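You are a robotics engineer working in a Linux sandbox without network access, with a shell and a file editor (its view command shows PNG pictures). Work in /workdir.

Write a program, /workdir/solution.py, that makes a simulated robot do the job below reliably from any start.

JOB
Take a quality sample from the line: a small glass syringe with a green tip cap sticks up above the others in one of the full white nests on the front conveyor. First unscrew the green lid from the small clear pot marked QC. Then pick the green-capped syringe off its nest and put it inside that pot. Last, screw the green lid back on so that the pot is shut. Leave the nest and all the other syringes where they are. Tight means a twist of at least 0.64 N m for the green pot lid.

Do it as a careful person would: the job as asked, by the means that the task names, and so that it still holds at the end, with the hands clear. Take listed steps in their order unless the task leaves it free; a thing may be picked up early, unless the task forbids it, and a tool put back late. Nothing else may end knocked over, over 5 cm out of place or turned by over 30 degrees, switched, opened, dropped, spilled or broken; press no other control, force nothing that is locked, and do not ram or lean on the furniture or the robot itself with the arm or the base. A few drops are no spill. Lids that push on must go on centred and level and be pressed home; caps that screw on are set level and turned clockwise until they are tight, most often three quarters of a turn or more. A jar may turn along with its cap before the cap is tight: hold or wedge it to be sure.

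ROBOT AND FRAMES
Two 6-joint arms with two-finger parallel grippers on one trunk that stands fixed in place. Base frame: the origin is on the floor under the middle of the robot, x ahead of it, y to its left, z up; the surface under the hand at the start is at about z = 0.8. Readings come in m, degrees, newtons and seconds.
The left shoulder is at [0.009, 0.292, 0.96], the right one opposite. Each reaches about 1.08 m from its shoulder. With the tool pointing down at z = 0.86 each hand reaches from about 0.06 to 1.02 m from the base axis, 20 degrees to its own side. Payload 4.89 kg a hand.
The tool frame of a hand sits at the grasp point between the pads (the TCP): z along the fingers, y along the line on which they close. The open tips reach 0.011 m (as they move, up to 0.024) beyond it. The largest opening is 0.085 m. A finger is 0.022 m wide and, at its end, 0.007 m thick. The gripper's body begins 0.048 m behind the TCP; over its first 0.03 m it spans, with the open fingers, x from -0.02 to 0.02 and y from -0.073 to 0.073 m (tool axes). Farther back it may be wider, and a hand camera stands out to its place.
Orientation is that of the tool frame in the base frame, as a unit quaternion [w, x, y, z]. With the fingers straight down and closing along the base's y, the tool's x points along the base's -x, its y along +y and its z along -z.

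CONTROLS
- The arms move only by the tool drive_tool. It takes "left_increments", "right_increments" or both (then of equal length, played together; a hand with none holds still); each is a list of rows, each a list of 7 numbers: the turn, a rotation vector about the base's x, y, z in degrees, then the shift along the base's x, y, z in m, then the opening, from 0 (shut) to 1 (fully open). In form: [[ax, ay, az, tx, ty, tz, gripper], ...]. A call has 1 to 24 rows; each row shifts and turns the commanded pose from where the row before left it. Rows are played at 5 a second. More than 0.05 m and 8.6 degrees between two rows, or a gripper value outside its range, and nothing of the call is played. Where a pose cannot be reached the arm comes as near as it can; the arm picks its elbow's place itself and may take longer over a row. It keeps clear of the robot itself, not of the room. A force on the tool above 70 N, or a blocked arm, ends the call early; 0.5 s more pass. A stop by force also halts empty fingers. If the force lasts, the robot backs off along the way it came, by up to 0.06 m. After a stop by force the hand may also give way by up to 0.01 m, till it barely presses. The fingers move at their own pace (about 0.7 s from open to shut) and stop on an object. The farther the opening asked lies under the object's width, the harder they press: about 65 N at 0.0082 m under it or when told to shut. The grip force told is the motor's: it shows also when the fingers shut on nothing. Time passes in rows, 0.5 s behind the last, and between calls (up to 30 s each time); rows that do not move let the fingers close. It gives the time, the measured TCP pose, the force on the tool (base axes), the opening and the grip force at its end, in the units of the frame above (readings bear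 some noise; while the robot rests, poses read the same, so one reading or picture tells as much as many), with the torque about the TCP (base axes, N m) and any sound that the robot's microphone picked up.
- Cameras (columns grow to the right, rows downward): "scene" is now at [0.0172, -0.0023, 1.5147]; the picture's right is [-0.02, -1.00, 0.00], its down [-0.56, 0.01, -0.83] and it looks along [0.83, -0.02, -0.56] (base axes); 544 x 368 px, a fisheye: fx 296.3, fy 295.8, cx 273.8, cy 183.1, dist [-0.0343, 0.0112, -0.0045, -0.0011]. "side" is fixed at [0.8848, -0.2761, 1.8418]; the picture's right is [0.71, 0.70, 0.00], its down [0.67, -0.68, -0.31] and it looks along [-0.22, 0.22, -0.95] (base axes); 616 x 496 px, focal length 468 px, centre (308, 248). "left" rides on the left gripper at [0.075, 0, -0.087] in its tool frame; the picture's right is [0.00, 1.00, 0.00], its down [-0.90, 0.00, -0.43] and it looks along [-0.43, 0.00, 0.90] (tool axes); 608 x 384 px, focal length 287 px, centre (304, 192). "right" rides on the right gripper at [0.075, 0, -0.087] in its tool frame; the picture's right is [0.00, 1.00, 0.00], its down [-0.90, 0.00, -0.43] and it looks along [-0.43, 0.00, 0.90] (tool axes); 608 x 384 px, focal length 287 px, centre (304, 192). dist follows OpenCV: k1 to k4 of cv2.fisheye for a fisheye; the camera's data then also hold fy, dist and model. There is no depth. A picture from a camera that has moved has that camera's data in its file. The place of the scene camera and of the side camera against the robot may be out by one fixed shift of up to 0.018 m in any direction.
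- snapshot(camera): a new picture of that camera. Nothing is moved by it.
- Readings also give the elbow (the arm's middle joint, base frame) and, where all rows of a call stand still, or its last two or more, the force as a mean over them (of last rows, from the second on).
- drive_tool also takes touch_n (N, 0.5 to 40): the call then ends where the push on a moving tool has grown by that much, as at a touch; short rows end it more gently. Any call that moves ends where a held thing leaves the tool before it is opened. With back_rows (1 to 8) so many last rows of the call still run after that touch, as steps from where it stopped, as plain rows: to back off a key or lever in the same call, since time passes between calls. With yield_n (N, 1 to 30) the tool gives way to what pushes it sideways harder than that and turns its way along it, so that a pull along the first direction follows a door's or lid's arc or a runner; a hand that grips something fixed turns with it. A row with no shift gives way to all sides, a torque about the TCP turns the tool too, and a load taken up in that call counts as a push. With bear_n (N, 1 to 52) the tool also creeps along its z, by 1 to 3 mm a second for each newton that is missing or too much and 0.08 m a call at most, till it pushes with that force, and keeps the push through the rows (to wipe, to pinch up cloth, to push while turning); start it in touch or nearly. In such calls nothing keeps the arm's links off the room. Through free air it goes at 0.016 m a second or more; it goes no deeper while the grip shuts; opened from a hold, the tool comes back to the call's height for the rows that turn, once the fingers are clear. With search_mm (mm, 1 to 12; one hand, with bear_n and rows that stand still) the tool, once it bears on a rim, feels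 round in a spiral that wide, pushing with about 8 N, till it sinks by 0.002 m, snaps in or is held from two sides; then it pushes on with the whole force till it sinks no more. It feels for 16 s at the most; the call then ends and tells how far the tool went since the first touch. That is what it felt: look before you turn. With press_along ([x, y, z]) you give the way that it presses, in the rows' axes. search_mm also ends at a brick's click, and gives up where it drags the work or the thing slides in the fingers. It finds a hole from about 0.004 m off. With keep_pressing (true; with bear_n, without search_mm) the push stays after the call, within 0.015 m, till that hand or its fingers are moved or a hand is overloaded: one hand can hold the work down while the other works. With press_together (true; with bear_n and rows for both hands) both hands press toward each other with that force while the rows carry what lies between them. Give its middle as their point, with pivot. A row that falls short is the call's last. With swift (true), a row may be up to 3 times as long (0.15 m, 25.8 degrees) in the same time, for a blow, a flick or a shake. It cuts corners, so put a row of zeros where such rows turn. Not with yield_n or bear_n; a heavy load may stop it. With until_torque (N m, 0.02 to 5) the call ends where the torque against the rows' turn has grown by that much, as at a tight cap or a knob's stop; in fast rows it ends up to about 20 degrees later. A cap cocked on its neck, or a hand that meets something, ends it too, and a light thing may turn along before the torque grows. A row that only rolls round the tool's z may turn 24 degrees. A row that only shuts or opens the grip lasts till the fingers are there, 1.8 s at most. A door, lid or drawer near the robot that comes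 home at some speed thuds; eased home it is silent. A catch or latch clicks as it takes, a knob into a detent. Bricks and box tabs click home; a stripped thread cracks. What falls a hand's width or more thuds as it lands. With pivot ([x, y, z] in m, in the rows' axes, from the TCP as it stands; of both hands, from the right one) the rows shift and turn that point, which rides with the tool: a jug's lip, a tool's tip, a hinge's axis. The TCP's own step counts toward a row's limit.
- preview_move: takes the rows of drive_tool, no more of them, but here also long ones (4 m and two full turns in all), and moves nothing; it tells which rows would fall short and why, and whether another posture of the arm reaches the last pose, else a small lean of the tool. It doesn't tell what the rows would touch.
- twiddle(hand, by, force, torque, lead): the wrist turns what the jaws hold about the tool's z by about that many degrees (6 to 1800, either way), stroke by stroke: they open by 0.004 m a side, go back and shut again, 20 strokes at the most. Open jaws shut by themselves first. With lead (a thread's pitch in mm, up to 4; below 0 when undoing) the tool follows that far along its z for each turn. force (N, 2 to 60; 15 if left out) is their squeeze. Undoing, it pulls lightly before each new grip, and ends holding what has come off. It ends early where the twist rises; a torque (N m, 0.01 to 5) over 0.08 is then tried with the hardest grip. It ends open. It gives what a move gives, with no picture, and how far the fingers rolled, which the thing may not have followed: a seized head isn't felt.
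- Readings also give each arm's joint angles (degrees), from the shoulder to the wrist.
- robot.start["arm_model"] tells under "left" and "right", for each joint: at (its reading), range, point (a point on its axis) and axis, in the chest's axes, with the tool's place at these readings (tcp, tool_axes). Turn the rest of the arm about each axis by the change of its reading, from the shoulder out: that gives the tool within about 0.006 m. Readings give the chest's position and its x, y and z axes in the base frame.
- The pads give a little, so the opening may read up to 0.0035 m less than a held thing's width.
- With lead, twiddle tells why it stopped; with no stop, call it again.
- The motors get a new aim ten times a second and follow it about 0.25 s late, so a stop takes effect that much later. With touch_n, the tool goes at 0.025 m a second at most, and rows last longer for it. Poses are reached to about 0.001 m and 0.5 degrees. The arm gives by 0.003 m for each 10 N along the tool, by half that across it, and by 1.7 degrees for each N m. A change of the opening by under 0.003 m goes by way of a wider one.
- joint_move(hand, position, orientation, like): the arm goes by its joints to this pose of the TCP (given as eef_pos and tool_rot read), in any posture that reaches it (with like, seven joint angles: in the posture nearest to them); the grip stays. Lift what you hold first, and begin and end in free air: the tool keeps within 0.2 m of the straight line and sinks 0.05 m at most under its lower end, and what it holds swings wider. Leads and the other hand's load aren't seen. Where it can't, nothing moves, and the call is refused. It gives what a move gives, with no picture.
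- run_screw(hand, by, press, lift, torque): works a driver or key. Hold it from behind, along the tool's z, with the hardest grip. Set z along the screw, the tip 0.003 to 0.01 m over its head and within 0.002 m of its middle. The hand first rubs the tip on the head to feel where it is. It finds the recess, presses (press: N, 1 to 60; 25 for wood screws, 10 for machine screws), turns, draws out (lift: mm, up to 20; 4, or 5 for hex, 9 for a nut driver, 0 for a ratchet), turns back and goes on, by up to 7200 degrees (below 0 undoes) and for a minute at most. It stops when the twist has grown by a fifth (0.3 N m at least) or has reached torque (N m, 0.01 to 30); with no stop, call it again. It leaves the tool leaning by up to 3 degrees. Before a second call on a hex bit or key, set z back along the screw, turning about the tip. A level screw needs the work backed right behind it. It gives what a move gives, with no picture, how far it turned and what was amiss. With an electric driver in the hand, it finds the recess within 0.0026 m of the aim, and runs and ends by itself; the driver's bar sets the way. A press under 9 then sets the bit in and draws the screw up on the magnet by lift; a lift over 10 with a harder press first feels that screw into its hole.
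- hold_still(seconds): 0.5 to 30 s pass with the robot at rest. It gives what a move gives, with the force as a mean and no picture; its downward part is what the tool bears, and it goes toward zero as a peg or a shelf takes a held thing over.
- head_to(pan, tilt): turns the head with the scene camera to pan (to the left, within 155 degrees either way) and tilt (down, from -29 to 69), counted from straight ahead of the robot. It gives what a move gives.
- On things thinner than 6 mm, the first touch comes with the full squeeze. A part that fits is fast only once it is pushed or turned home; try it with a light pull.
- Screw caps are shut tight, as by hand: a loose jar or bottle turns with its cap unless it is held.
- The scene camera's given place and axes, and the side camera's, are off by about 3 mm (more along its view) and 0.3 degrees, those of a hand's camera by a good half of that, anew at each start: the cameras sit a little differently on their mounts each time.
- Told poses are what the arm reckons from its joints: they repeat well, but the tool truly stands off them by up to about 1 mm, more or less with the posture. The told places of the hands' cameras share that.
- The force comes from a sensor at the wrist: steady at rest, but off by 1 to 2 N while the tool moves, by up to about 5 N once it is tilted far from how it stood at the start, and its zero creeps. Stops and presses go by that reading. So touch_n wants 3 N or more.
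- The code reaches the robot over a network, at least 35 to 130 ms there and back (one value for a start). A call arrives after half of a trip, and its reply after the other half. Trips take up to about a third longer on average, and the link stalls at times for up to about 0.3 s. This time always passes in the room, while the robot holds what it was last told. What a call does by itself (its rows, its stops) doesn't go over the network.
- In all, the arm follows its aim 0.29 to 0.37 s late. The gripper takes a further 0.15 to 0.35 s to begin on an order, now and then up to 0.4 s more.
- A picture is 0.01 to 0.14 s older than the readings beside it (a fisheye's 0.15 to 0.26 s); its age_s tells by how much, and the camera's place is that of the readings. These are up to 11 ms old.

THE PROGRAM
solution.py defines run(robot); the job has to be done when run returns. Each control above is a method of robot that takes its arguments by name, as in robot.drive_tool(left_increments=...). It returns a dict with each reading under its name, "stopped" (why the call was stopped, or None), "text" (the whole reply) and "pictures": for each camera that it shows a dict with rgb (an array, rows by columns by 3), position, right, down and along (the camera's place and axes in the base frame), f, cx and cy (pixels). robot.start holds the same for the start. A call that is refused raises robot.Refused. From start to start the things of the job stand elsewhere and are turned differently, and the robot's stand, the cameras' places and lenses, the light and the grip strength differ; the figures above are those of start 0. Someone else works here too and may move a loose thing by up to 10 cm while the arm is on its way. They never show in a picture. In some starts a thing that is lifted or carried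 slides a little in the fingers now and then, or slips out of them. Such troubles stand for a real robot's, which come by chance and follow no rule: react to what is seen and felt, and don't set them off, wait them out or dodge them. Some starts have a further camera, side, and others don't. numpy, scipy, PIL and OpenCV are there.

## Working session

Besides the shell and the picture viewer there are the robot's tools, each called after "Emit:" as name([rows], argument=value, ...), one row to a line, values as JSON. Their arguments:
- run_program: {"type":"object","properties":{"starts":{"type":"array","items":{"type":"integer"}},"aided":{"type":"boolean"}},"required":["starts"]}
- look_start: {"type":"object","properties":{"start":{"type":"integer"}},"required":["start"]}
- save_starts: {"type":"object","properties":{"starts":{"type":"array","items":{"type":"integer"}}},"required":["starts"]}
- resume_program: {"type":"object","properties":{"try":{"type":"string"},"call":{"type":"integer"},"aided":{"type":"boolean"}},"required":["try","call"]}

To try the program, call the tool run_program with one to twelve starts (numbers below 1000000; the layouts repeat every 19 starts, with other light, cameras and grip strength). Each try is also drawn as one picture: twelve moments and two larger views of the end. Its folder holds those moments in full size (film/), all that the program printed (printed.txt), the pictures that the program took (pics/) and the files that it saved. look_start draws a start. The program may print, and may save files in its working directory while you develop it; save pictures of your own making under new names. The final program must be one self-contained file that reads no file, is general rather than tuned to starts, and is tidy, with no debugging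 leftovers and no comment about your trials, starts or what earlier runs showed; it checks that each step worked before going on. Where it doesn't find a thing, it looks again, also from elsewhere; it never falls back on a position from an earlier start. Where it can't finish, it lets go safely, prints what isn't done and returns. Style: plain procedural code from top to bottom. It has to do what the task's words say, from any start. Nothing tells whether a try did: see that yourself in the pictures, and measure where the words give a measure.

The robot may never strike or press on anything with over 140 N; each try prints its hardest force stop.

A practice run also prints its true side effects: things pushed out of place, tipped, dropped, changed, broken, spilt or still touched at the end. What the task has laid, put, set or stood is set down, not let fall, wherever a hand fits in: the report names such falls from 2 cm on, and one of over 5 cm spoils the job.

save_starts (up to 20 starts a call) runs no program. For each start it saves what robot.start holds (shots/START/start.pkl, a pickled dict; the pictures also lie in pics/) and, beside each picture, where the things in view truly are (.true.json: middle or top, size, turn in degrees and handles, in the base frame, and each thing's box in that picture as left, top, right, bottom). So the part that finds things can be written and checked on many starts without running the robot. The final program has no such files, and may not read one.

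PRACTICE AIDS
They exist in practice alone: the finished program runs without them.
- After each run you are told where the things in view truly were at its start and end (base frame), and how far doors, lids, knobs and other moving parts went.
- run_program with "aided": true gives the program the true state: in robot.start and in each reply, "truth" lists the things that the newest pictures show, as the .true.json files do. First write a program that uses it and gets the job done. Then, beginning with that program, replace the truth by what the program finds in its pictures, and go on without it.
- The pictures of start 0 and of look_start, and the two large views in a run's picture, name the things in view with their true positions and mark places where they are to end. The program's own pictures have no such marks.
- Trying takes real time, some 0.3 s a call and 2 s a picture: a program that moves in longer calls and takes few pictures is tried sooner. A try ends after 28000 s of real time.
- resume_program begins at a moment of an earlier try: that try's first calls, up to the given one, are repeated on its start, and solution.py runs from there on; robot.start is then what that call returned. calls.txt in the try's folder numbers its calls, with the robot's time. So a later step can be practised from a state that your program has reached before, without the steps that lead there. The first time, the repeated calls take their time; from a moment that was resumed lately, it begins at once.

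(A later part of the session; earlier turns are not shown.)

Emit:
run_program(starts=[7,30,31,32,33,34,35,36,37,38,39,40], aided=true)

```text
start 7: the program ran to its end; ended at 279 s after 154 calls; force stops 0; side effects: none; picture: runs/014_start7/film.png
truly, at the start (base frame, m): quality sample pot middle [0.54, 0.035, 0.841], turned -90.0 degrees; green capped syringe middle [0.876, -0.035, 0.948], turned -90.0 degrees; front right syringe nest middle [0.926, -0.035, 0.906], turned -90.0 degrees; red pot lid middle [0.665, -0.095, 0.879], turned -90.0 degrees; green pot lid middle [0.54, 0.035, 0.879], turned -90.0 degrees; reject pot middle [0.665, -0.095, 0.841], turned -90.0 degrees; red emergency stop button middle [0.507, -0.495, 0.907], slid to 0.0 (shut 0.0, open 0.007); row lifter switch middle [0.412, -0.495, 0.888], turned to 45.0 degrees (shut -45.0, open 45.0); blue sample rack middle [0.675, 0.42, 0.817], turned -90.0 degrees; steel tray middle [0.672, 0.105, 0.809], turned -88.0 degrees; syringe middle [0.833, -0.095, 0.884], turned -90.0 degrees; syringe middle [0.843, -0.113, 0.884], turned -90.0 degrees; syringe middle [0.833, 0.249, 0.884], turned -90.0 degrees; syringe middle [0.833, 0.283, 0.884], turned -90.0 degrees; syringe middle [0.833, 0.214, 0.884], turned -90.0 degrees; syringe middle [0.833, 0.317, 0.884], turned -90.0 degrees
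truly, at the end (base frame, m): quality sample pot middle [0.542, 0.034, 0.841], turned -96.0 degrees; green capped syringe middle [0.541, 0.036, 0.835], turned 24.0 degrees; front right syringe nest middle [0.926, -0.035, 0.906], turned -90.0 degrees; green pot lid middle [0.542, 0.034, 0.879], turned 6.0 degrees; steel tray middle [0.672, 0.105, 0.809], turned -88.0 degrees; red pot lid middle [0.665, -0.095, 0.879], turned -90.0 degrees; reject pot middle [0.665, -0.095, 0.841], turned -90.0 degrees; blue sample rack middle [0.675, 0.42, 0.817], turned -90.0 degrees; syringe middle [0.833, 0.042, 0.884], turned -90.0 degrees; syringe middle [0.833, 0.008, 0.884], turned -90.0 degrees; syringe middle [0.833, -0.027, 0.884], turned -90.0 degrees; syringe middle [0.843, 0.025, 0.884], turned -90.0 degrees; syringe middle [0.843, -0.009, 0.884], turned -90.0 degrees; syringe middle [0.833, -0.061, 0.884], turned -90.0 degrees; syringe middle [0.833, 0.214, 0.884], turned -90.0 degrees; syringe middle [0.853, 0.042, 0.884], turned -90.0 degrees
truly, parts that move: red emergency stop button slides from 0 (shut) to 7 (open) mm: 0 at the start, 0 to 0 on the way, 0 at the end; row lifter switch turns from -45 (shut) to 45 (open) degrees: 45 at the start, 45 to 45 on the way, 45 at the end; blue reset button slides from 0 (shut) to 4 (open) mm: -0 at the start, -0 to -0 on the way, -0 at the end; nest stops switch turns from -45 (shut) to 45 (open) degrees: -45 at the start, -45 to -45 on the way, -45 at the end; white lamp test button slides from 0 (shut) to 4 (open) mm: -0 at the start, -0 to -0 on the way, -0 at the end
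The syringe is in the QC pot and the lid is screwed on with 1.05 N m.
EVENTS []

start 30: the program ran to its end; ended at 176 s after 108 calls; force stops 0; side effects: none; picture: runs/014_start30/film.png
truly, at the start (base frame, m): quality sample pot middle [0.54, 0.084, 0.841], turned -90.0 degrees; green capped syringe middle [0.876, -0.085, 0.948], turned -90.0 degrees; front right syringe nest middle [0.926, -0.085, 0.906], turned -90.0 degrees; green pot lid middle [0.54, 0.084, 0.879], turned -90.0 degrees; red pot lid middle [0.665, -0.046, 0.879], turned -90.0 degrees; syringe middle [0.833, -0.145, 0.884], turned -90.0 degrees; syringe middle [0.843, -0.163, 0.884], turned -90.0 degrees; red emergency stop button middle [0.507, -0.545, 0.907], slid to 0.0 (shut 0.0, open 0.007); reject pot middle [0.665, -0.046, 0.841], turned -90.0 degrees; syringe middle [0.843, -0.128, 0.884], turned -90.0 degrees; syringe middle [0.833, -0.111, 0.884], turned -90.0 degrees; syringe middle [0.853, -0.145, 0.884], turned -90.0 degrees; syringe middle [0.863, -0.163, 0.884], turned -90.0 degrees; syringe middle [0.853, -0.111, 0.884], turned -90.0 degrees; syringe middle [0.863, -0.128, 0.884], turned -90.0 degrees; syringe middle [0.843, -0.094, 0.884], turned -90.0 degrees
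truly, at the end (base frame, m): quality sample pot middle [0.541, 0.084, 0.841], turned -91.0 degrees; green capped syringe middle [0.536, 0.085, 0.836], turned 27.0 degrees; front right syringe nest middle [0.926, -0.085, 0.906], turned -90.0 degrees; steel tray middle [0.672, 0.154, 0.809], turned -88.0 degrees; syringe middle [0.843, -0.163, 0.884], turned -90.0 degrees; syringe middle [0.863, -0.163, 0.884], turned -90.0 degrees; syringe middle [0.882, -0.163, 0.884], turned -90.0 degrees; syringe middle [0.833, -0.145, 0.884], turned -90.0 degrees; syringe middle [0.853, -0.145, 0.884], turned -90.0 degrees; syringe middle [0.902, -0.163, 0.884], turned -90.0 degrees; syringe middle [0.872, -0.145, 0.884], turned -90.0 degrees; syringe middle [0.892, -0.145, 0.884], turned -90.0 degrees; syringe middle [0.843, -0.128, 0.884], turned -90.0 degrees; syringe middle [0.921, -0.163, 0.884], turned -90.0 degrees; syringe middle [0.863, -0.128, 0.884], turned -90.0 degrees; syringe middle [0.911, -0.145, 0.884], turned -90.0 degrees
truly, parts that move: red emergency stop button slides from 0 (shut) to 7 (open) mm: 0 at the start, 0 to 0 on the way, 0 at the end; row lifter switch turns from -45 (shut) to 45 (open) degrees: 45 at the start, 45 to 45 on the way, 45 at the end; blue reset button slides from 0 (shut) to 4 (open) mm: -0 at the start, -0 to -0 on the way, -0 at the end; nest stops switch turns from -45 (shut) to 45 (open) degrees: -45 at the start, -45 to -45 on the way, -45 at the end
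Not done: putting the syringe in the pot, screwing the lid back on (the green-capped syringe is not to be seen).
EVENTS []

start 31: the program ran to its end; ended at 265 s after 153 calls; force stops 0; side effects: none; picture: runs/014_start31/film.png
truly, at the start (base frame, m): quality sample pot middle [0.59, 0.08, 0.841], turned -90.0 degrees; green capped syringe middle [0.926, -0.085, 0.948], turned -90.0 degrees; front right syringe nest middle [0.976, -0.085, 0.906], turned -90.0 degrees; red pot lid middle [0.715, -0.05, 0.879], turned -90.0 degrees; green pot lid middle [0.59, 0.08, 0.879], turned -90.0 degrees; reject pot middle [0.715, -0.05, 0.841], turned -90.0 degrees; syringe middle [0.883, -0.145, 0.884], turned -90.0 degrees; syringe middle [0.883, -0.111, 0.884], turned -90.0 degrees; red emergency stop button middle [0.557, -0.545, 0.907], slid to 0.0 (shut 0.0, open 0.007); syringe middle [0.893, -0.163, 0.884], turned -90.0 degrees; blue sample rack middle [0.725, 0.37, 0.817], turned -90.0 degrees; syringe middle [0.893, -0.128, 0.884], turned -90.0 degrees; syringe middle [0.883, -0.077, 0.884], turned -90.0 degrees; syringe middle [0.893, -0.094, 0.884], turned -90.0 degrees; syringe middle [0.903, -0.145, 0.884], turned -90.0 degrees; row lifter switch middle [0.462, -0.545, 0.888], turned to 45.0 degrees (shut -45.0, open 45.0)
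truly, at the end (base frame, m): quality sample pot middle [0.589, 0.081, 0.841], turned -91.0 degrees; green capped syringe middle [0.588, 0.081, 0.835], turned 50.0 degrees; front right syringe nest middle [0.976, -0.085, 0.906], turned -90.0 degrees; green pot lid middle [0.589, 0.081, 0.879], turned 8.0 degrees; steel tray middle [0.722, 0.15, 0.809], turned -88.0 degrees; red pot lid middle [0.715, -0.05, 0.879], turned -90.0 degrees; blue sample rack middle [0.725, 0.37, 0.817], turned -90.0 degrees; reject pot middle [0.715, -0.05, 0.841], turned -90.0 degrees; syringe middle [0.883, 0.164, 0.884], turned -90.0 degrees; syringe middle [0.883, -0.008, 0.884], turned -90.0 degrees; syringe middle [0.883, 0.199, 0.884], turned -90.0 degrees; syringe middle [0.893, 0.147, 0.884], turned -90.0 degrees; syringe middle [0.883, 0.233, 0.884], turned -90.0 degrees; syringe middle [0.883, -0.042, 0.884], turned -90.0 degrees; syringe middle [0.893, 0.181, 0.884], turned -90.0 degrees; syringe middle [0.893, -0.025, 0.884], turned -90.0 degrees
truly, parts that move: red emergency stop button slides from 0 (shut) to 7 (open) mm: 0 at the start, 0 to 0 on the way, 0 at the end; row lifter switch turns from -45 (shut) to 45 (open) degrees: 45 at the start, 45 to 45 on the way, 45 at the end; blue reset button slides from 0 (shut) to 4 (open) mm: -0 at the start, -0 to -0 on the way, -0 at the end; nest stops switch turns from -45 (shut) to 45 (open) degrees: -45 at the start, -45 to -45 on the way, -45 at the end
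The syringe is in the QC pot and the lid is screwed on with 1.03 N m.
EVENTS ['119:the right tool went since the first touch: [-0.0024, 0.0002, -0.0082]', '119:stopped in row 3 (right hand): it sank and bears again, or is held from two sides; the commanded pose is now the measured one']

start 32: the program ran to its end; ended at 274 s after 143 calls; force stops 0; side effects: none; picture: runs/014_start32/film.png
truly, at the start (base frame, m): quality sample pot middle [0.64, 0.015, 0.841], turned -90.0 degrees; green capped syringe middle [0.976, -0.085, 0.948], turned -90.0 degrees; front right syringe nest middle [1.026, -0.085, 0.906], turned -90.0 degrees; green pot lid middle [0.64, 0.015, 0.879], turned -90.0 degrees; row lifter switch middle [0.512, -0.545, 0.888], turned to 45.0 degrees (shut -45.0, open 45.0); red emergency stop button middle [0.607, -0.545, 0.907], slid to 0.0 (shut 0.0, open 0.007); red pot lid middle [0.765, -0.115, 0.879], turned -90.0 degrees
truly, at the end (base frame, m): quality sample pot middle [0.639, 0.015, 0.841], turned -92.0 degrees; green capped syringe middle [0.64, 0.016, 0.834], turned 32.0 degrees; front right syringe nest middle [1.026, -0.085, 0.906], turned -90.0 degrees; green pot lid middle [0.639, 0.015, 0.879], turned 6.0 degrees; steel tray middle [0.772, 0.085, 0.809], turned -88.0 degrees; red pot lid middle [0.765, -0.115, 0.879], turned -90.0 degrees; reject pot middle [0.765, -0.115, 0.841], turned -90.0 degrees; blue sample rack middle [0.775, 0.37, 0.817], turned -90.0 degrees; syringe middle [0.933, -0.008, 0.884], turned -90.0 degrees; syringe middle [0.933, -0.042, 0.884], turned -90.0 degrees; syringe middle [0.943, -0.025, 0.884], turned -90.0 degrees; syringe middle [0.933, -0.077, 0.884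], turned -90.0 degrees; syringe middle [0.933, 0.164, 0.884], turned -90.0 degrees; syringe middle [0.943, -0.059, 0.884], turned -90.0 degrees; syringe middle [0.953, -0.008, 0.884], turned -90.0 degrees; syringe middle [0.933, 0.199, 0.884], turned -90.0 degrees
truly, parts that move: row lifter switch turns from -45 (shut) to 45 (open) degrees: 45 at the start, 45 to 45 on the way, 45 at the end; red emergency stop button slides from 0 (shut) to 7 (open) mm: 0 at the start, 0 to 0 on the way, 0 at the end; nest stops switch turns from -45 (shut) to 45 (open) degrees: -45 at the start, -45 to -45 on the way, -45 at the end; blue reset button slides from 0 (shut) to 4 (open) mm: -0 at the start, -0 to -0 on the way, -0 at the end
The syringe is in the QC pot and the lid is screwed on with 1.05 N m.
EVENTS ['109:the right tool went since the first touch: [0.0005, 0.003, 0.0001]']

start 33: the program ran to its end; ended at 12 s after 10 calls; force stops 0; side effects: none; picture: runs/014_start33/film.png
truly, at the start (base frame, m): quality sample pot middle [0.444, 0.05, 0.841], turned -90.0 degrees; green capped syringe middle [0.926, -0.085, 0.948], turned -90.0 degrees; front right syringe nest middle [0.976, -0.085, 0.906], turned -90.0 degrees; red pot lid middle [0.569, -0.08, 0.879], turned -90.0 degrees; reject pot middle [0.569, -0.08, 0.841], turned -90.0 degrees; green pot lid middle [0.444, 0.05, 0.879], turned -90.0 degrees; syringe middle [0.883, -0.145, 0.884], turned -90.0 degrees; steel tray middle [0.576, 0.12, 0.809], turned -88.0 degrees; syringe middle [0.893, -0.163, 0.884], turned -90.0 degrees; syringe middle [0.883, -0.111, 0.884], turned -90.0 degrees; syringe middle [0.893, -0.128, 0.884], turned -90.0 degrees; syringe middle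 [0.883, -0.077, 0.884], turned -90.0 degrees; syringe middle [0.903, -0.145, 0.884], turned -90.0 degrees; syringe middle [0.893, -0.094, 0.884], turned -90.0 degrees; syringe middle [0.903, -0.111, 0.884], turned -90.0 degrees; syringe middle [0.913, -0.163, 0.884], turned -90.0 degrees
truly, at the end (base frame, m): quality sample pot middle [0.444, 0.05, 0.841], turned -90.0 degrees; green capped syringe middle [0.926, -0.085, 0.948], turned -90.0 degrees; front right syringe nest middle [0.976, -0.085, 0.906], turned -90.0 degrees; green pot lid middle [0.444, 0.05, 0.879], turned -90.0 degrees; red emergency stop button middle [0.557, -0.545, 0.907], slid to 0.0 (shut 0.0, open 0.007); row lifter switch middle [0.462, -0.545, 0.888], turned to 45.0 degrees (shut -45.0, open 45.0); red pot lid middle [0.569, -0.08, 0.879], turned -90.0 degrees; steel tray middle [0.576, 0.12, 0.809], turned -88.0 degrees; reject pot middle [0.569, -0.08, 0.841], turned -90.0 degrees; blue reset button middle [0.555, -0.635, 0.885], slid to -0.0 (shut 0.0, open 0.004); nest stops switch middle [0.462, -0.635, 0.888], turned to -45.0 degrees (shut -45.0, open 45.0); syringe middle [0.883, -0.145, 0.884], turned -90.0 degrees; syringe middle [0.893, -0.163, 0.884], turned -90.0 degrees; white lamp test button middle [0.555, -0.715, 0.885], slid to -0.0 (shut 0.0, open 0.004)
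truly, parts that move: red emergency stop button slides from 0 (shut) to 7 (open) mm: 0 at the start, 0 to 0 on the way, 0 at the end; row lifter switch turns from -45 (shut) to 45 (open) degrees: 45 at the start, 45 to 45 on the way, 45 at the end; blue reset button slides from 0 (shut) to 4 (open) mm: -0 at the start, -0 to -0 on the way, -0 at the end; nest stops switch turns from -45 (shut) to 45 (open) degrees: -45 at the start, -45 to -45 on the way, -45 at the end; white lamp test button slides from 0 (shut) to 4 (open) mm: -0 at the start, -0 to -0 on the way, -0 at the end
Not done: unscrewing the lid, putting the syringe in the pot, screwing the lid back on (the left hand did not get to [0.37  0.186 0.927]: out of reach).
EVENTS ["5:left hand out of reach, approached as far as the arm can: row 1 (row 1: the arm would meet the robot's body; short by 0.005 m and ", "6:left hand out of reach, approached as far as the arm can: row 1 (row 1: the arm would meet the robot's body; short by 0.02 m and 0", "7:left hand out of reach, approached as far as the arm can: row 1 (row 1: the arm would meet the robot's body; short by 0.02 m and 0", "10:left hand out of reach, approached as far as the arm can: row 3 (row 3: the arm would meet the robot's body; short by 0.02 m and 0"]

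start 34: the program ran to its end; ended at 270 s after 149 calls; force stops 0; side effects: none; picture: runs/014_start34/film.png
truly, at the start (base frame, m): quality sample pot middle [0.54, -0.104, 0.841], turned -90.0 degrees; green capped syringe middle [0.876, -0.085, 0.948], turned -90.0 degrees; front right syringe nest middle [0.926, -0.085, 0.906], turned -90.0 degrees; green pot lid middle [0.54, -0.104, 0.879], turned -90.0 degrees; red pot lid middle [0.665, -0.234, 0.879], turned -90.0 degrees; syringe middle [0.833, 0.164, 0.884], turned -90.0 degrees; syringe middle [0.833, 0.199, 0.884], turned -90.0 degrees; syringe middle [0.833, 0.233, 0.884], turned -90.0 degrees; syringe middle [0.843, 0.181, 0.884], turned -90.0 degrees; syringe middle [0.843, 0.147, 0.884], turned -90.0 degrees; blue sample rack middle [0.675, 0.37, 0.817], turned -90.0 degrees; syringe middle [0.843, 0.216, 0.884], turned -90.0 degrees; reject pot middle [0.665, -0.234, 0.841], turned -90.0 degrees; grey capped syringe middle [0.885, 0.179, 0.948], turned -90.0 degrees; syringe middle [0.833, 0.267, 0.884], turned -90.0 degrees; syringe middle [0.853, 0.164, 0.884], turned -90.0 degrees
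truly, at the end (base frame, m): quality sample pot middle [0.539, -0.105, 0.841], turned -91.0 degrees; green capped syringe middle [0.54, -0.104, 0.835], turned 18.0 degrees; front right syringe nest middle [0.926, -0.085, 0.906], turned -90.0 degrees; green pot lid middle [0.539, -0.105, 0.879], turned 8.0 degrees; steel tray middle [0.672, -0.034, 0.809], turned -88.0 degrees; red pot lid middle [0.665, -0.234, 0.879], turned -90.0 degrees; reject pot middle [0.665, -0.234, 0.841], turned -90.0 degrees; syringe middle [0.833, -0.008, 0.884], turned -90.0 degrees; syringe middle [0.833, -0.042, 0.884], turned -90.0 degrees; syringe middle [0.833, -0.077, 0.884], turned -90.0 degrees; syringe middle [0.843, -0.025, 0.884], turned -90.0 degrees; syringe middle [0.833, -0.111, 0.884], turned -90.0 degrees; syringe middle [0.843, -0.059, 0.884], turned -90.0 degrees; syringe middle [0.833, -0.145, 0.884], turned -90.0 degrees; syringe middle [0.853, -0.008, 0.884], turned -90.0 degrees; syringe middle [0.853, -0.042, 0.884], turned -90.0 degrees
truly, parts that move: red emergency stop button slides from 0 (shut) to 7 (open) mm: 0 at the start, 0 to 0 on the way, 0 at the end; row lifter switch turns from -45 (shut) to 45 (open) degrees: 45 at the start, 45 to 45 on the way, 45 at the end; blue reset button slides from 0 (shut) to 4 (open) mm: -0 at the start, -0 to -0 on the way, -0 at the end
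The syringe is in the QC pot and the lid is screwed on with 1.04 N m.
EVENTS ['116:the right tool went since the first touch: [-0.0011, 0.0005, -0.0081]', '116:stopped in row 3 (right hand): it sank and bears again, or is held from two sides; the commanded pose is now the measured one']

start 35: the program ran to its end; ended at 264 s after 145 calls; force stops 0; side effects: none; picture: runs/014_start35/film.png
truly, at the start (base frame, m): quality sample pot middle [0.431, 0.0, 0.841], turned -90.0 degrees; green capped syringe middle [0.926, -0.135, 0.948], turned -90.0 degrees; front right syringe nest middle [0.976, -0.135, 0.906], turned -90.0 degrees; red emergency stop button middle [0.557, -0.595, 0.907], slid to 0.0 (shut 0.0, open 0.007); green pot lid middle [0.431, 0.0, 0.879], turned -90.0 degrees; steel tray middle [0.563, 0.07, 0.809], turned -88.0 degrees; row lifter switch middle [0.462, -0.595, 0.888], turned to 45.0 degrees (shut -45.0, open 45.0); red pot lid middle [0.556, -0.13, 0.879], turned -90.0 degrees; blue reset button middle [0.555, -0.685, 0.885], slid to -0.0 (shut 0.0, open 0.004); syringe middle [0.893, -0.213, 0.884], turned -90.0 degrees; syringe middle [0.883, -0.195, 0.884], turned -90.0 degrees; reject pot middle [0.556, -0.13, 0.841], turned -90.0 degrees; syringe middle [0.913, -0.213, 0.884], turned -90.0 degrees; syringe middle [0.903, -0.195, 0.884], turned -90.0 degrees; syringe middle [0.893, -0.178, 0.884], turned -90.0 degrees; blue sample rack middle [0.725, 0.32, 0.817], turned -90.0 degrees
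truly, at the end (base frame, m): quality sample pot middle [0.432, 0.0, 0.841], turned -90.0 degrees; green capped syringe middle [0.43, 0.0, 0.835], turned 5.0 degrees; front right syringe nest middle [0.976, -0.135, 0.906], turned -90.0 degrees; green pot lid middle [0.432, 0.0, 0.879], turned 53.0 degrees; steel tray middle [0.563, 0.07, 0.809], turned -88.0 degrees; red pot lid middle [0.556, -0.13, 0.879], turned -90.0 degrees; reject pot middle [0.556, -0.13, 0.841], turned -90.0 degrees; blue sample rack middle [0.725, 0.32, 0.817], turned -90.0 degrees
truly, parts that move: red emergency stop button slides from 0 (shut) to 7 (open) mm: 0 at the start, 0 to 0 on the way, 0 at the end; row lifter switch turns from -45 (shut) to 45 (open) degrees: 45 at the start, 45 to 45 on the way, 45 at the end; blue reset button slides from 0 (shut) to 4 (open) mm: -0 at the start, -0 to -0 on the way, -0 at the end; nest stops switch turns from -45 (shut) to 45 (open) degrees: -45 at the start, -45 to -45 on the way, -45 at the end; right cupboard door turns from 0 (shut) to 100 (open) degrees: 0 at the start, 0 to 0 on the way, 0 at the end
The syringe is in the QC pot and the lid is screwed on with 1.02 N m.
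EVENTS []

start 36: the program ran to its end; ended at 259 s after 146 calls; force stops 0; side effects: none; picture: runs/014_start36/film.png
truly, at the start (base frame, m): quality sample pot middle [0.59, -0.123, 0.841], turned -90.0 degrees; green capped syringe middle [0.926, -0.085, 0.948], turned -90.0 degrees; front right syringe nest middle [0.976, -0.085, 0.906], turned -90.0 degrees; red emergency stop button middle [0.557, -0.545, 0.907], slid to 0.0 (shut 0.0, open 0.007); red pot lid middle [0.715, -0.253, 0.879], turned -90.0 degrees; row lifter switch middle [0.462, -0.545, 0.888], turned to 45.0 degrees (shut -45.0, open 45.0); green pot lid middle [0.59, -0.123, 0.879], turned -90.0 degrees; reject pot middle [0.715, -0.253, 0.841], turned -90.0 degrees; blue reset button middle [0.555, -0.635, 0.885], slid to -0.0 (shut 0.0, open 0.004); nest stops switch middle [0.462, -0.635, 0.888], turned to -45.0 degrees (shut -45.0, open 45.0); syringe middle [0.883, 0.164, 0.884], turned -90.0 degrees; syringe middle [0.883, 0.199, 0.884], turned -90.0 degrees; blue sample rack middle [0.725, 0.37, 0.817], turned -90.0 degrees; syringe middle [0.883, 0.233, 0.884], turned -90.0 degrees
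truly, at the end (base frame, m): quality sample pot middle [0.591, -0.122, 0.841], turned -90.0 degrees; green capped syringe middle [0.591, -0.12, 0.835], turned 54.0 degrees; front right syringe nest middle [0.976, -0.085, 0.906], turned -90.0 degrees; green pot lid middle [0.591, -0.122, 0.879], turned 3.0 degrees; steel tray middle [0.722, -0.053, 0.809], turned -88.0 degrees; red pot lid middle [0.715, -0.253, 0.879], turned -90.0 degrees; reject pot middle [0.715, -0.253, 0.841], turned -90.0 degrees; syringe middle [0.883, -0.008, 0.884], turned -90.0 degrees; syringe middle [0.883, -0.042, 0.884], turned -90.0 degrees; syringe middle [0.883, -0.077, 0.884], turned -90.0 degrees; syringe middle [0.893, -0.025, 0.884], turned -90.0 degrees; syringe middle [0.883, -0.111, 0.884], turned -90.0 degrees; syringe middle [0.893, -0.059, 0.884], turned -90.0 degrees; syringe middle [0.883, -0.145, 0.884], turned -90.0 degrees; syringe middle [0.893, -0.094, 0.884], turned -90.0 degrees; syringe middle [0.893, -0.128, 0.884], turned -90.0 degrees
truly, parts that move: red emergency stop button slides from 0 (shut) to 7 (open) mm: 0 at the start, 0 to 0 on the way, 0 at the end; row lifter switch turns from -45 (shut) to 45 (open) degrees: 45 at the start, 45 to 45 on the way, 45 at the end; blue reset button slides from 0 (shut) to 4 (open) mm: -0 at the start, -0 to -0 on the way, -0 at the end; nest stops switch turns from -45 (shut) to 45 (open) degrees: -45 at the start, -45 to -45 on the way, -45 at the end
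The syringe is in the QC pot and the lid is screwed on with 1.02 N m.
EVENTS []

start 37: the program ran to its end; ended at 254 s after 145 calls; force stops 0; side effects: none; picture: runs/014_start37/film.png
truly, at the start (base frame, m): quality sample pot middle [0.459, 0.05, 0.841], turned -90.0 degrees; green capped syringe middle [0.926, -0.085, 0.948], turned -90.0 degrees; front right syringe nest middle [0.976, -0.085, 0.906], turned -90.0 degrees; red pot lid middle [0.584, -0.08, 0.879], turned -90.0 degrees; green pot lid middle [0.459, 0.05, 0.879], turned -90.0 degrees; reject pot middle [0.584, -0.08, 0.841], turned -90.0 degrees; steel tray middle [0.591, 0.12, 0.809], turned -88.0 degrees; red emergency stop button middle [0.557, -0.545, 0.907], slid to 0.0 (shut 0.0, open 0.007); row lifter switch middle [0.462, -0.545, 0.888], turned to 45.0 degrees (shut -45.0, open 45.0); syringe middle [0.883, -0.145, 0.884], turned -90.0 degrees; syringe middle [0.893, -0.163, 0.884], turned -90.0 degrees; blue sample rack middle [0.725, 0.37, 0.817], turned -90.0 degrees; syringe middle [0.883, -0.111, 0.884], turned -90.0 degrees; syringe middle [0.893, -0.128, 0.884], turned -90.0 degrees; syringe middle [0.903, -0.145, 0.884], turned -90.0 degrees; syringe middle [0.913, -0.163, 0.884], turned -90.0 degrees
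truly, at the end (base frame, m): quality sample pot middle [0.46, 0.05, 0.841], turned -91.0 degrees; green capped syringe middle [0.461, 0.049, 0.83], turned 26.0 degrees; front right syringe nest middle [0.976, -0.085, 0.906], turned -90.0 degrees; green pot lid middle [0.46, 0.05, 0.879], turned 6.0 degrees; steel tray middle [0.591, 0.12, 0.809], turned -88.0 degrees; red pot lid middle [0.584, -0.08, 0.879], turned -90.0 degrees; reject pot middle [0.584, -0.08, 0.841], turned -90.0 degrees; blue sample rack middle [0.725, 0.37, 0.817], turned -90.0 degrees
truly, parts that move: red emergency stop button slides from 0 (shut) to 7 (open) mm: 0 at the start, 0 to 0 on the way, 0 at the end; row lifter switch turns from -45 (shut) to 45 (open) degrees: 45 at the start, 45 to 45 on the way, 45 at the end; blue reset button slides from 0 (shut) to 4 (open) mm: -0 at the start, -0 to -0 on the way, -0 at the end; nest stops switch turns from -45 (shut) to 45 (open) degrees: -45 at the start, -45 to -45 on the way, -45 at the end; right cupboard door turns from 0 (shut) to 100 (open) degrees: 0 at the start, 0 to 0 on the way, 0 at the end
The syringe is in the QC pot and the lid is screwed on with 1.07 N m.
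EVENTS []

start 38: the program ran to its end; ended at 242 s after 146 calls; force stops 0; side effects: none; picture: runs/014_start38/film.png
truly, at the start (base frame, m): quality sample pot middle [0.59, -0.044, 0.841], turned -90.0 degrees; green capped syringe middle [0.926, -0.085, 0.948], turned -90.0 degrees; front right syringe nest middle [0.976, -0.085, 0.906], turned -90.0 degrees; red emergency stop button middle [0.557, -0.545, 0.907], slid to 0.0 (shut 0.0, open 0.007); row lifter switch middle [0.462, -0.545, 0.888], turned to 45.0 degrees (shut -45.0, open 45.0); green pot lid middle [0.59, -0.044, 0.879], turned -90.0 degrees; blue reset button middle [0.555, -0.635, 0.885], slid to -0.0 (shut 0.0, open 0.004); red pot lid middle [0.715, -0.174, 0.879], turned -90.0 degrees; reject pot middle [0.715, -0.174, 0.841], turned -90.0 degrees; steel tray middle [0.722, 0.026, 0.809], turned -88.0 degrees; white lamp test button middle [0.555, -0.715, 0.885], slid to -0.0 (shut 0.0, open 0.004); syringe middle [0.883, 0.164, 0.884], turned -90.0 degrees; syringe middle [0.883, 0.199, 0.884], turned -90.0 degrees; syringe middle [0.883, 0.233, 0.884], turned -90.0 degrees; syringe middle [0.893, 0.147, 0.884], turned -90.0 degrees; syringe middle [0.893, 0.182, 0.884], turned -90.0 degrees
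truly, at the end (base frame, m): quality sample pot middle [0.588, -0.046, 0.841], turned -92.0 degrees; green capped syringe middle [0.587, -0.046, 0.835], turned 28.0 degrees; front right syringe nest middle [0.976, -0.085, 0.906], turned -90.0 degrees; green pot lid middle [0.588, -0.046, 0.879], turned -83.0 degrees; steel tray middle [0.722, 0.026, 0.809], turned -88.0 degrees; red pot lid middle [0.715, -0.174, 0.879], turned -90.0 degrees; reject pot middle [0.715, -0.174, 0.841], turned -90.0 degrees; syringe middle [0.883, -0.042, 0.884], turned -90.0 degrees; syringe middle [0.883, -0.008, 0.884], turned -90.0 degrees; syringe middle [0.883, -0.076, 0.884], turned -90.0 degrees; syringe middle [0.883, -0.111, 0.884], turned -90.0 degrees; syringe middle [0.893, -0.059, 0.884], turned -90.0 degrees; syringe middle [0.893, -0.025, 0.884], turned -90.0 degrees; syringe middle [0.893, -0.094, 0.884], turned -90.0 degrees; syringe middle [0.883, 0.164, 0.884], turned -90.0 degrees; syringe middle [0.883, -0.145, 0.884], turned -90.0 degrees
truly, parts that move: red emergency stop button slides from 0 (shut) to 7 (open) mm: 0 at the start, 0 to 0 on the way, 0 at the end; row lifter switch turns from -45 (shut) to 45 (open) degrees: 45 at the start, 45 to 45 on the way, 45 at the end; blue reset button slides from 0 (shut) to 4 (open) mm: -0 at the start, -0 to -0 on the way, -0 at the end; white lamp test button slides from 0 (shut) to 4 (open) mm: -0 at the start, -0 to -0 on the way, -0 at the end; nest stops switch turns from -45 (shut) to 45 (open) degrees: -45 at the start, -45 to -45 on the way, -45 at the end
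The syringe is in the QC pot and the lid is screwed on with 1.04 N m.
EVENTS []

start 39: the program ran to its end; ended at 253 s after 141 calls; force stops 0; side effects: none; picture: runs/014_start39/film.png
truly, at the start (base frame, m): quality sample pot middle [0.54, 0.103, 0.841], turned -90.0 degrees; green capped syringe middle [0.876, -0.085, 0.948], turned -90.0 degrees; front right syringe nest middle [0.926, -0.085, 0.906], turned -90.0 degrees; green pot lid middle [0.54, 0.103, 0.879], turned -90.0 degrees; red pot lid middle [0.665, -0.027, 0.879], turned -90.0 degrees; steel tray middle [0.672, 0.173, 0.809], turned -88.0 degrees; blue sample rack middle [0.675, 0.37, 0.817], turned -90.0 degrees; reject pot middle [0.665, -0.027, 0.841], turned -90.0 degrees; syringe middle [0.833, -0.145, 0.884], turned -90.0 degrees; syringe middle [0.833, 0.267, 0.884], turned -90.0 degrees; syringe middle [0.833, 0.233, 0.884], turned -90.0 degrees; syringe middle [0.833, -0.111, 0.884], turned -90.0 degrees; syringe middle [0.833, 0.302, 0.884], turned -90.0 degrees; syringe middle [0.833, 0.199, 0.884], turned -90.0 degrees; syringe middle [0.843, -0.163, 0.884], turned -90.0 degrees; syringe middle [0.843, 0.25, 0.884], turned -90.0 degrees
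truly, at the end (base frame, m): quality sample pot middle [0.54, 0.101, 0.841], turned -93.0 degrees; green capped syringe middle [0.54, 0.103, 0.835], turned 33.0 degrees; front right syringe nest middle [0.926, -0.085, 0.906], turned -90.0 degrees; green pot lid middle [0.54, 0.101, 0.879], turned 5.0 degrees; steel tray middle [0.672, 0.173, 0.809], turned -88.0 degrees; red pot lid middle [0.665, -0.027, 0.879], turned -90.0 degrees; blue sample rack middle [0.675, 0.37, 0.817], turned -90.0 degrees; reject pot middle [0.665, -0.027, 0.841], turned -90.0 degrees; syringe middle [0.833, 0.164, 0.884], turned -90.0 degrees; syringe middle [0.833, 0.199, 0.884], turned -90.0 degrees; syringe middle [0.843, 0.147, 0.884], turned -90.0 degrees; syringe middle [0.833, 0.233, 0.884], turned -90.0 degrees; syringe middle [0.833, -0.008, 0.884], turned -90.0 degrees; syringe middle [0.843, 0.181, 0.884], turned -90.0 degrees; syringe middle [0.833, 0.267, 0.884], turned -90.0 degrees; syringe middle [0.843, 0.216, 0.884], turned -90.0 degrees
truly, parts that move: red emergency stop button slides from 0 (shut) to 7 (open) mm: 0 at the start, 0 to 0 on the way, 0 at the end; row lifter switch turns from -45 (shut) to 45 (open) degrees: 45 at the start, 45 to 45 on the way, 45 at the end; blue reset button slides from 0 (shut) to 4 (open) mm: -0 at the start, -0 to -0 on the way, -0 at the end; nest stops switch turns from -45 (shut) to 45 (open) degrees: -45 at the start, -45 to -45 on the way, -45 at the end
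The syringe is in the QC pot and the lid is screwed on with 1.01 N m.
EVENTS []

start 40: the program ran to its end; ended at 275 s after 154 calls; force stops 0; side effects: none; picture: runs/014_start40/film.png
truly, at the start (base frame, m): quality sample pot middle [0.59, 0.004, 0.841], turned -90.0 degrees; green capped syringe middle [0.926, -0.085, 0.948], turned -90.0 degrees; front right syringe nest middle [0.976, -0.085, 0.906], turned -90.0 degrees; green pot lid middle [0.59, 0.004, 0.879], turned -90.0 degrees; steel tray middle [0.722, 0.074, 0.809], turned -88.0 degrees; red pot lid middle [0.715, -0.126, 0.879], turned -90.0 degrees; blue sample rack middle [0.725, 0.37, 0.817], turned -90.0 degrees; syringe middle [0.883, 0.164, 0.884], turned -90.0 degrees; syringe middle [0.883, 0.199, 0.884], turned -90.0 degrees; syringe middle [0.883, 0.233, 0.884], turned -90.0 degrees; reject pot middle [0.715, -0.126, 0.841], turned -90.0 degrees; red emergency stop button middle [0.557, -0.545, 0.907], slid to 0.0 (shut 0.0, open 0.007); syringe middle [0.893, 0.147, 0.884], turned -90.0 degrees; syringe middle [0.893, 0.181, 0.884], turned -90.0 degrees; syringe middle [0.893, 0.216, 0.884], turned -90.0 degrees; syringe middle [0.883, 0.267, 0.884], turned -90.0 degrees
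truly, at the end (base frame, m): quality sample pot middle [0.59, 0.002, 0.841], turned -97.0 degrees; green capped syringe middle [0.592, 0.002, 0.831], turned 36.0 degrees; front right syringe nest middle [0.976, -0.085, 0.906], turned -90.0 degrees; green pot lid middle [0.59, 0.002, 0.879], turned 2.0 degrees; steel tray middle [0.722, 0.074, 0.809], turned -88.0 degrees; red pot lid middle [0.715, -0.126, 0.879], turned -90.0 degrees; reject pot middle [0.715, -0.126, 0.841], turned -90.0 degrees; blue sample rack middle [0.725, 0.37, 0.817], turned -90.0 degrees; syringe middle [0.883, -0.008, 0.884], turned -90.0 degrees; syringe middle [0.883, -0.042, 0.884], turned -90.0 degrees; syringe middle [0.883, 0.164, 0.884], turned -90.0 degrees; syringe middle [0.883, -0.077, 0.884], turned -90.0 degrees; syringe middle [0.893, -0.025, 0.884], turned -90.0 degrees; syringe middle [0.893, -0.059, 0.884], turned -90.0 degrees; syringe middle [0.893, 0.147, 0.884], turned -90.0 degrees; syringe middle [0.883, 0.199, 0.884], turned -90.0 degrees
truly, parts that move: red emergency stop button slides from 0 (shut) to 7 (open) mm: 0 at the start, 0 to 0 on the way, 0 at the end; row lifter switch turns from -45 (shut) to 45 (open) degrees: 45 at the start, 45 to 45 on the way, 45 at the end; blue reset button slides from 0 (shut) to 4 (open) mm: -0 at the start, -0 to -0 on the way, -0 at the end; nest stops switch turns from -45 (shut) to 45 (open) degrees: -45 at the start, -45 to -45 on the way, -45 at the end
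The syringe is in the QC pot and the lid is screwed on with 1.05 N m.
EVENTS []
```

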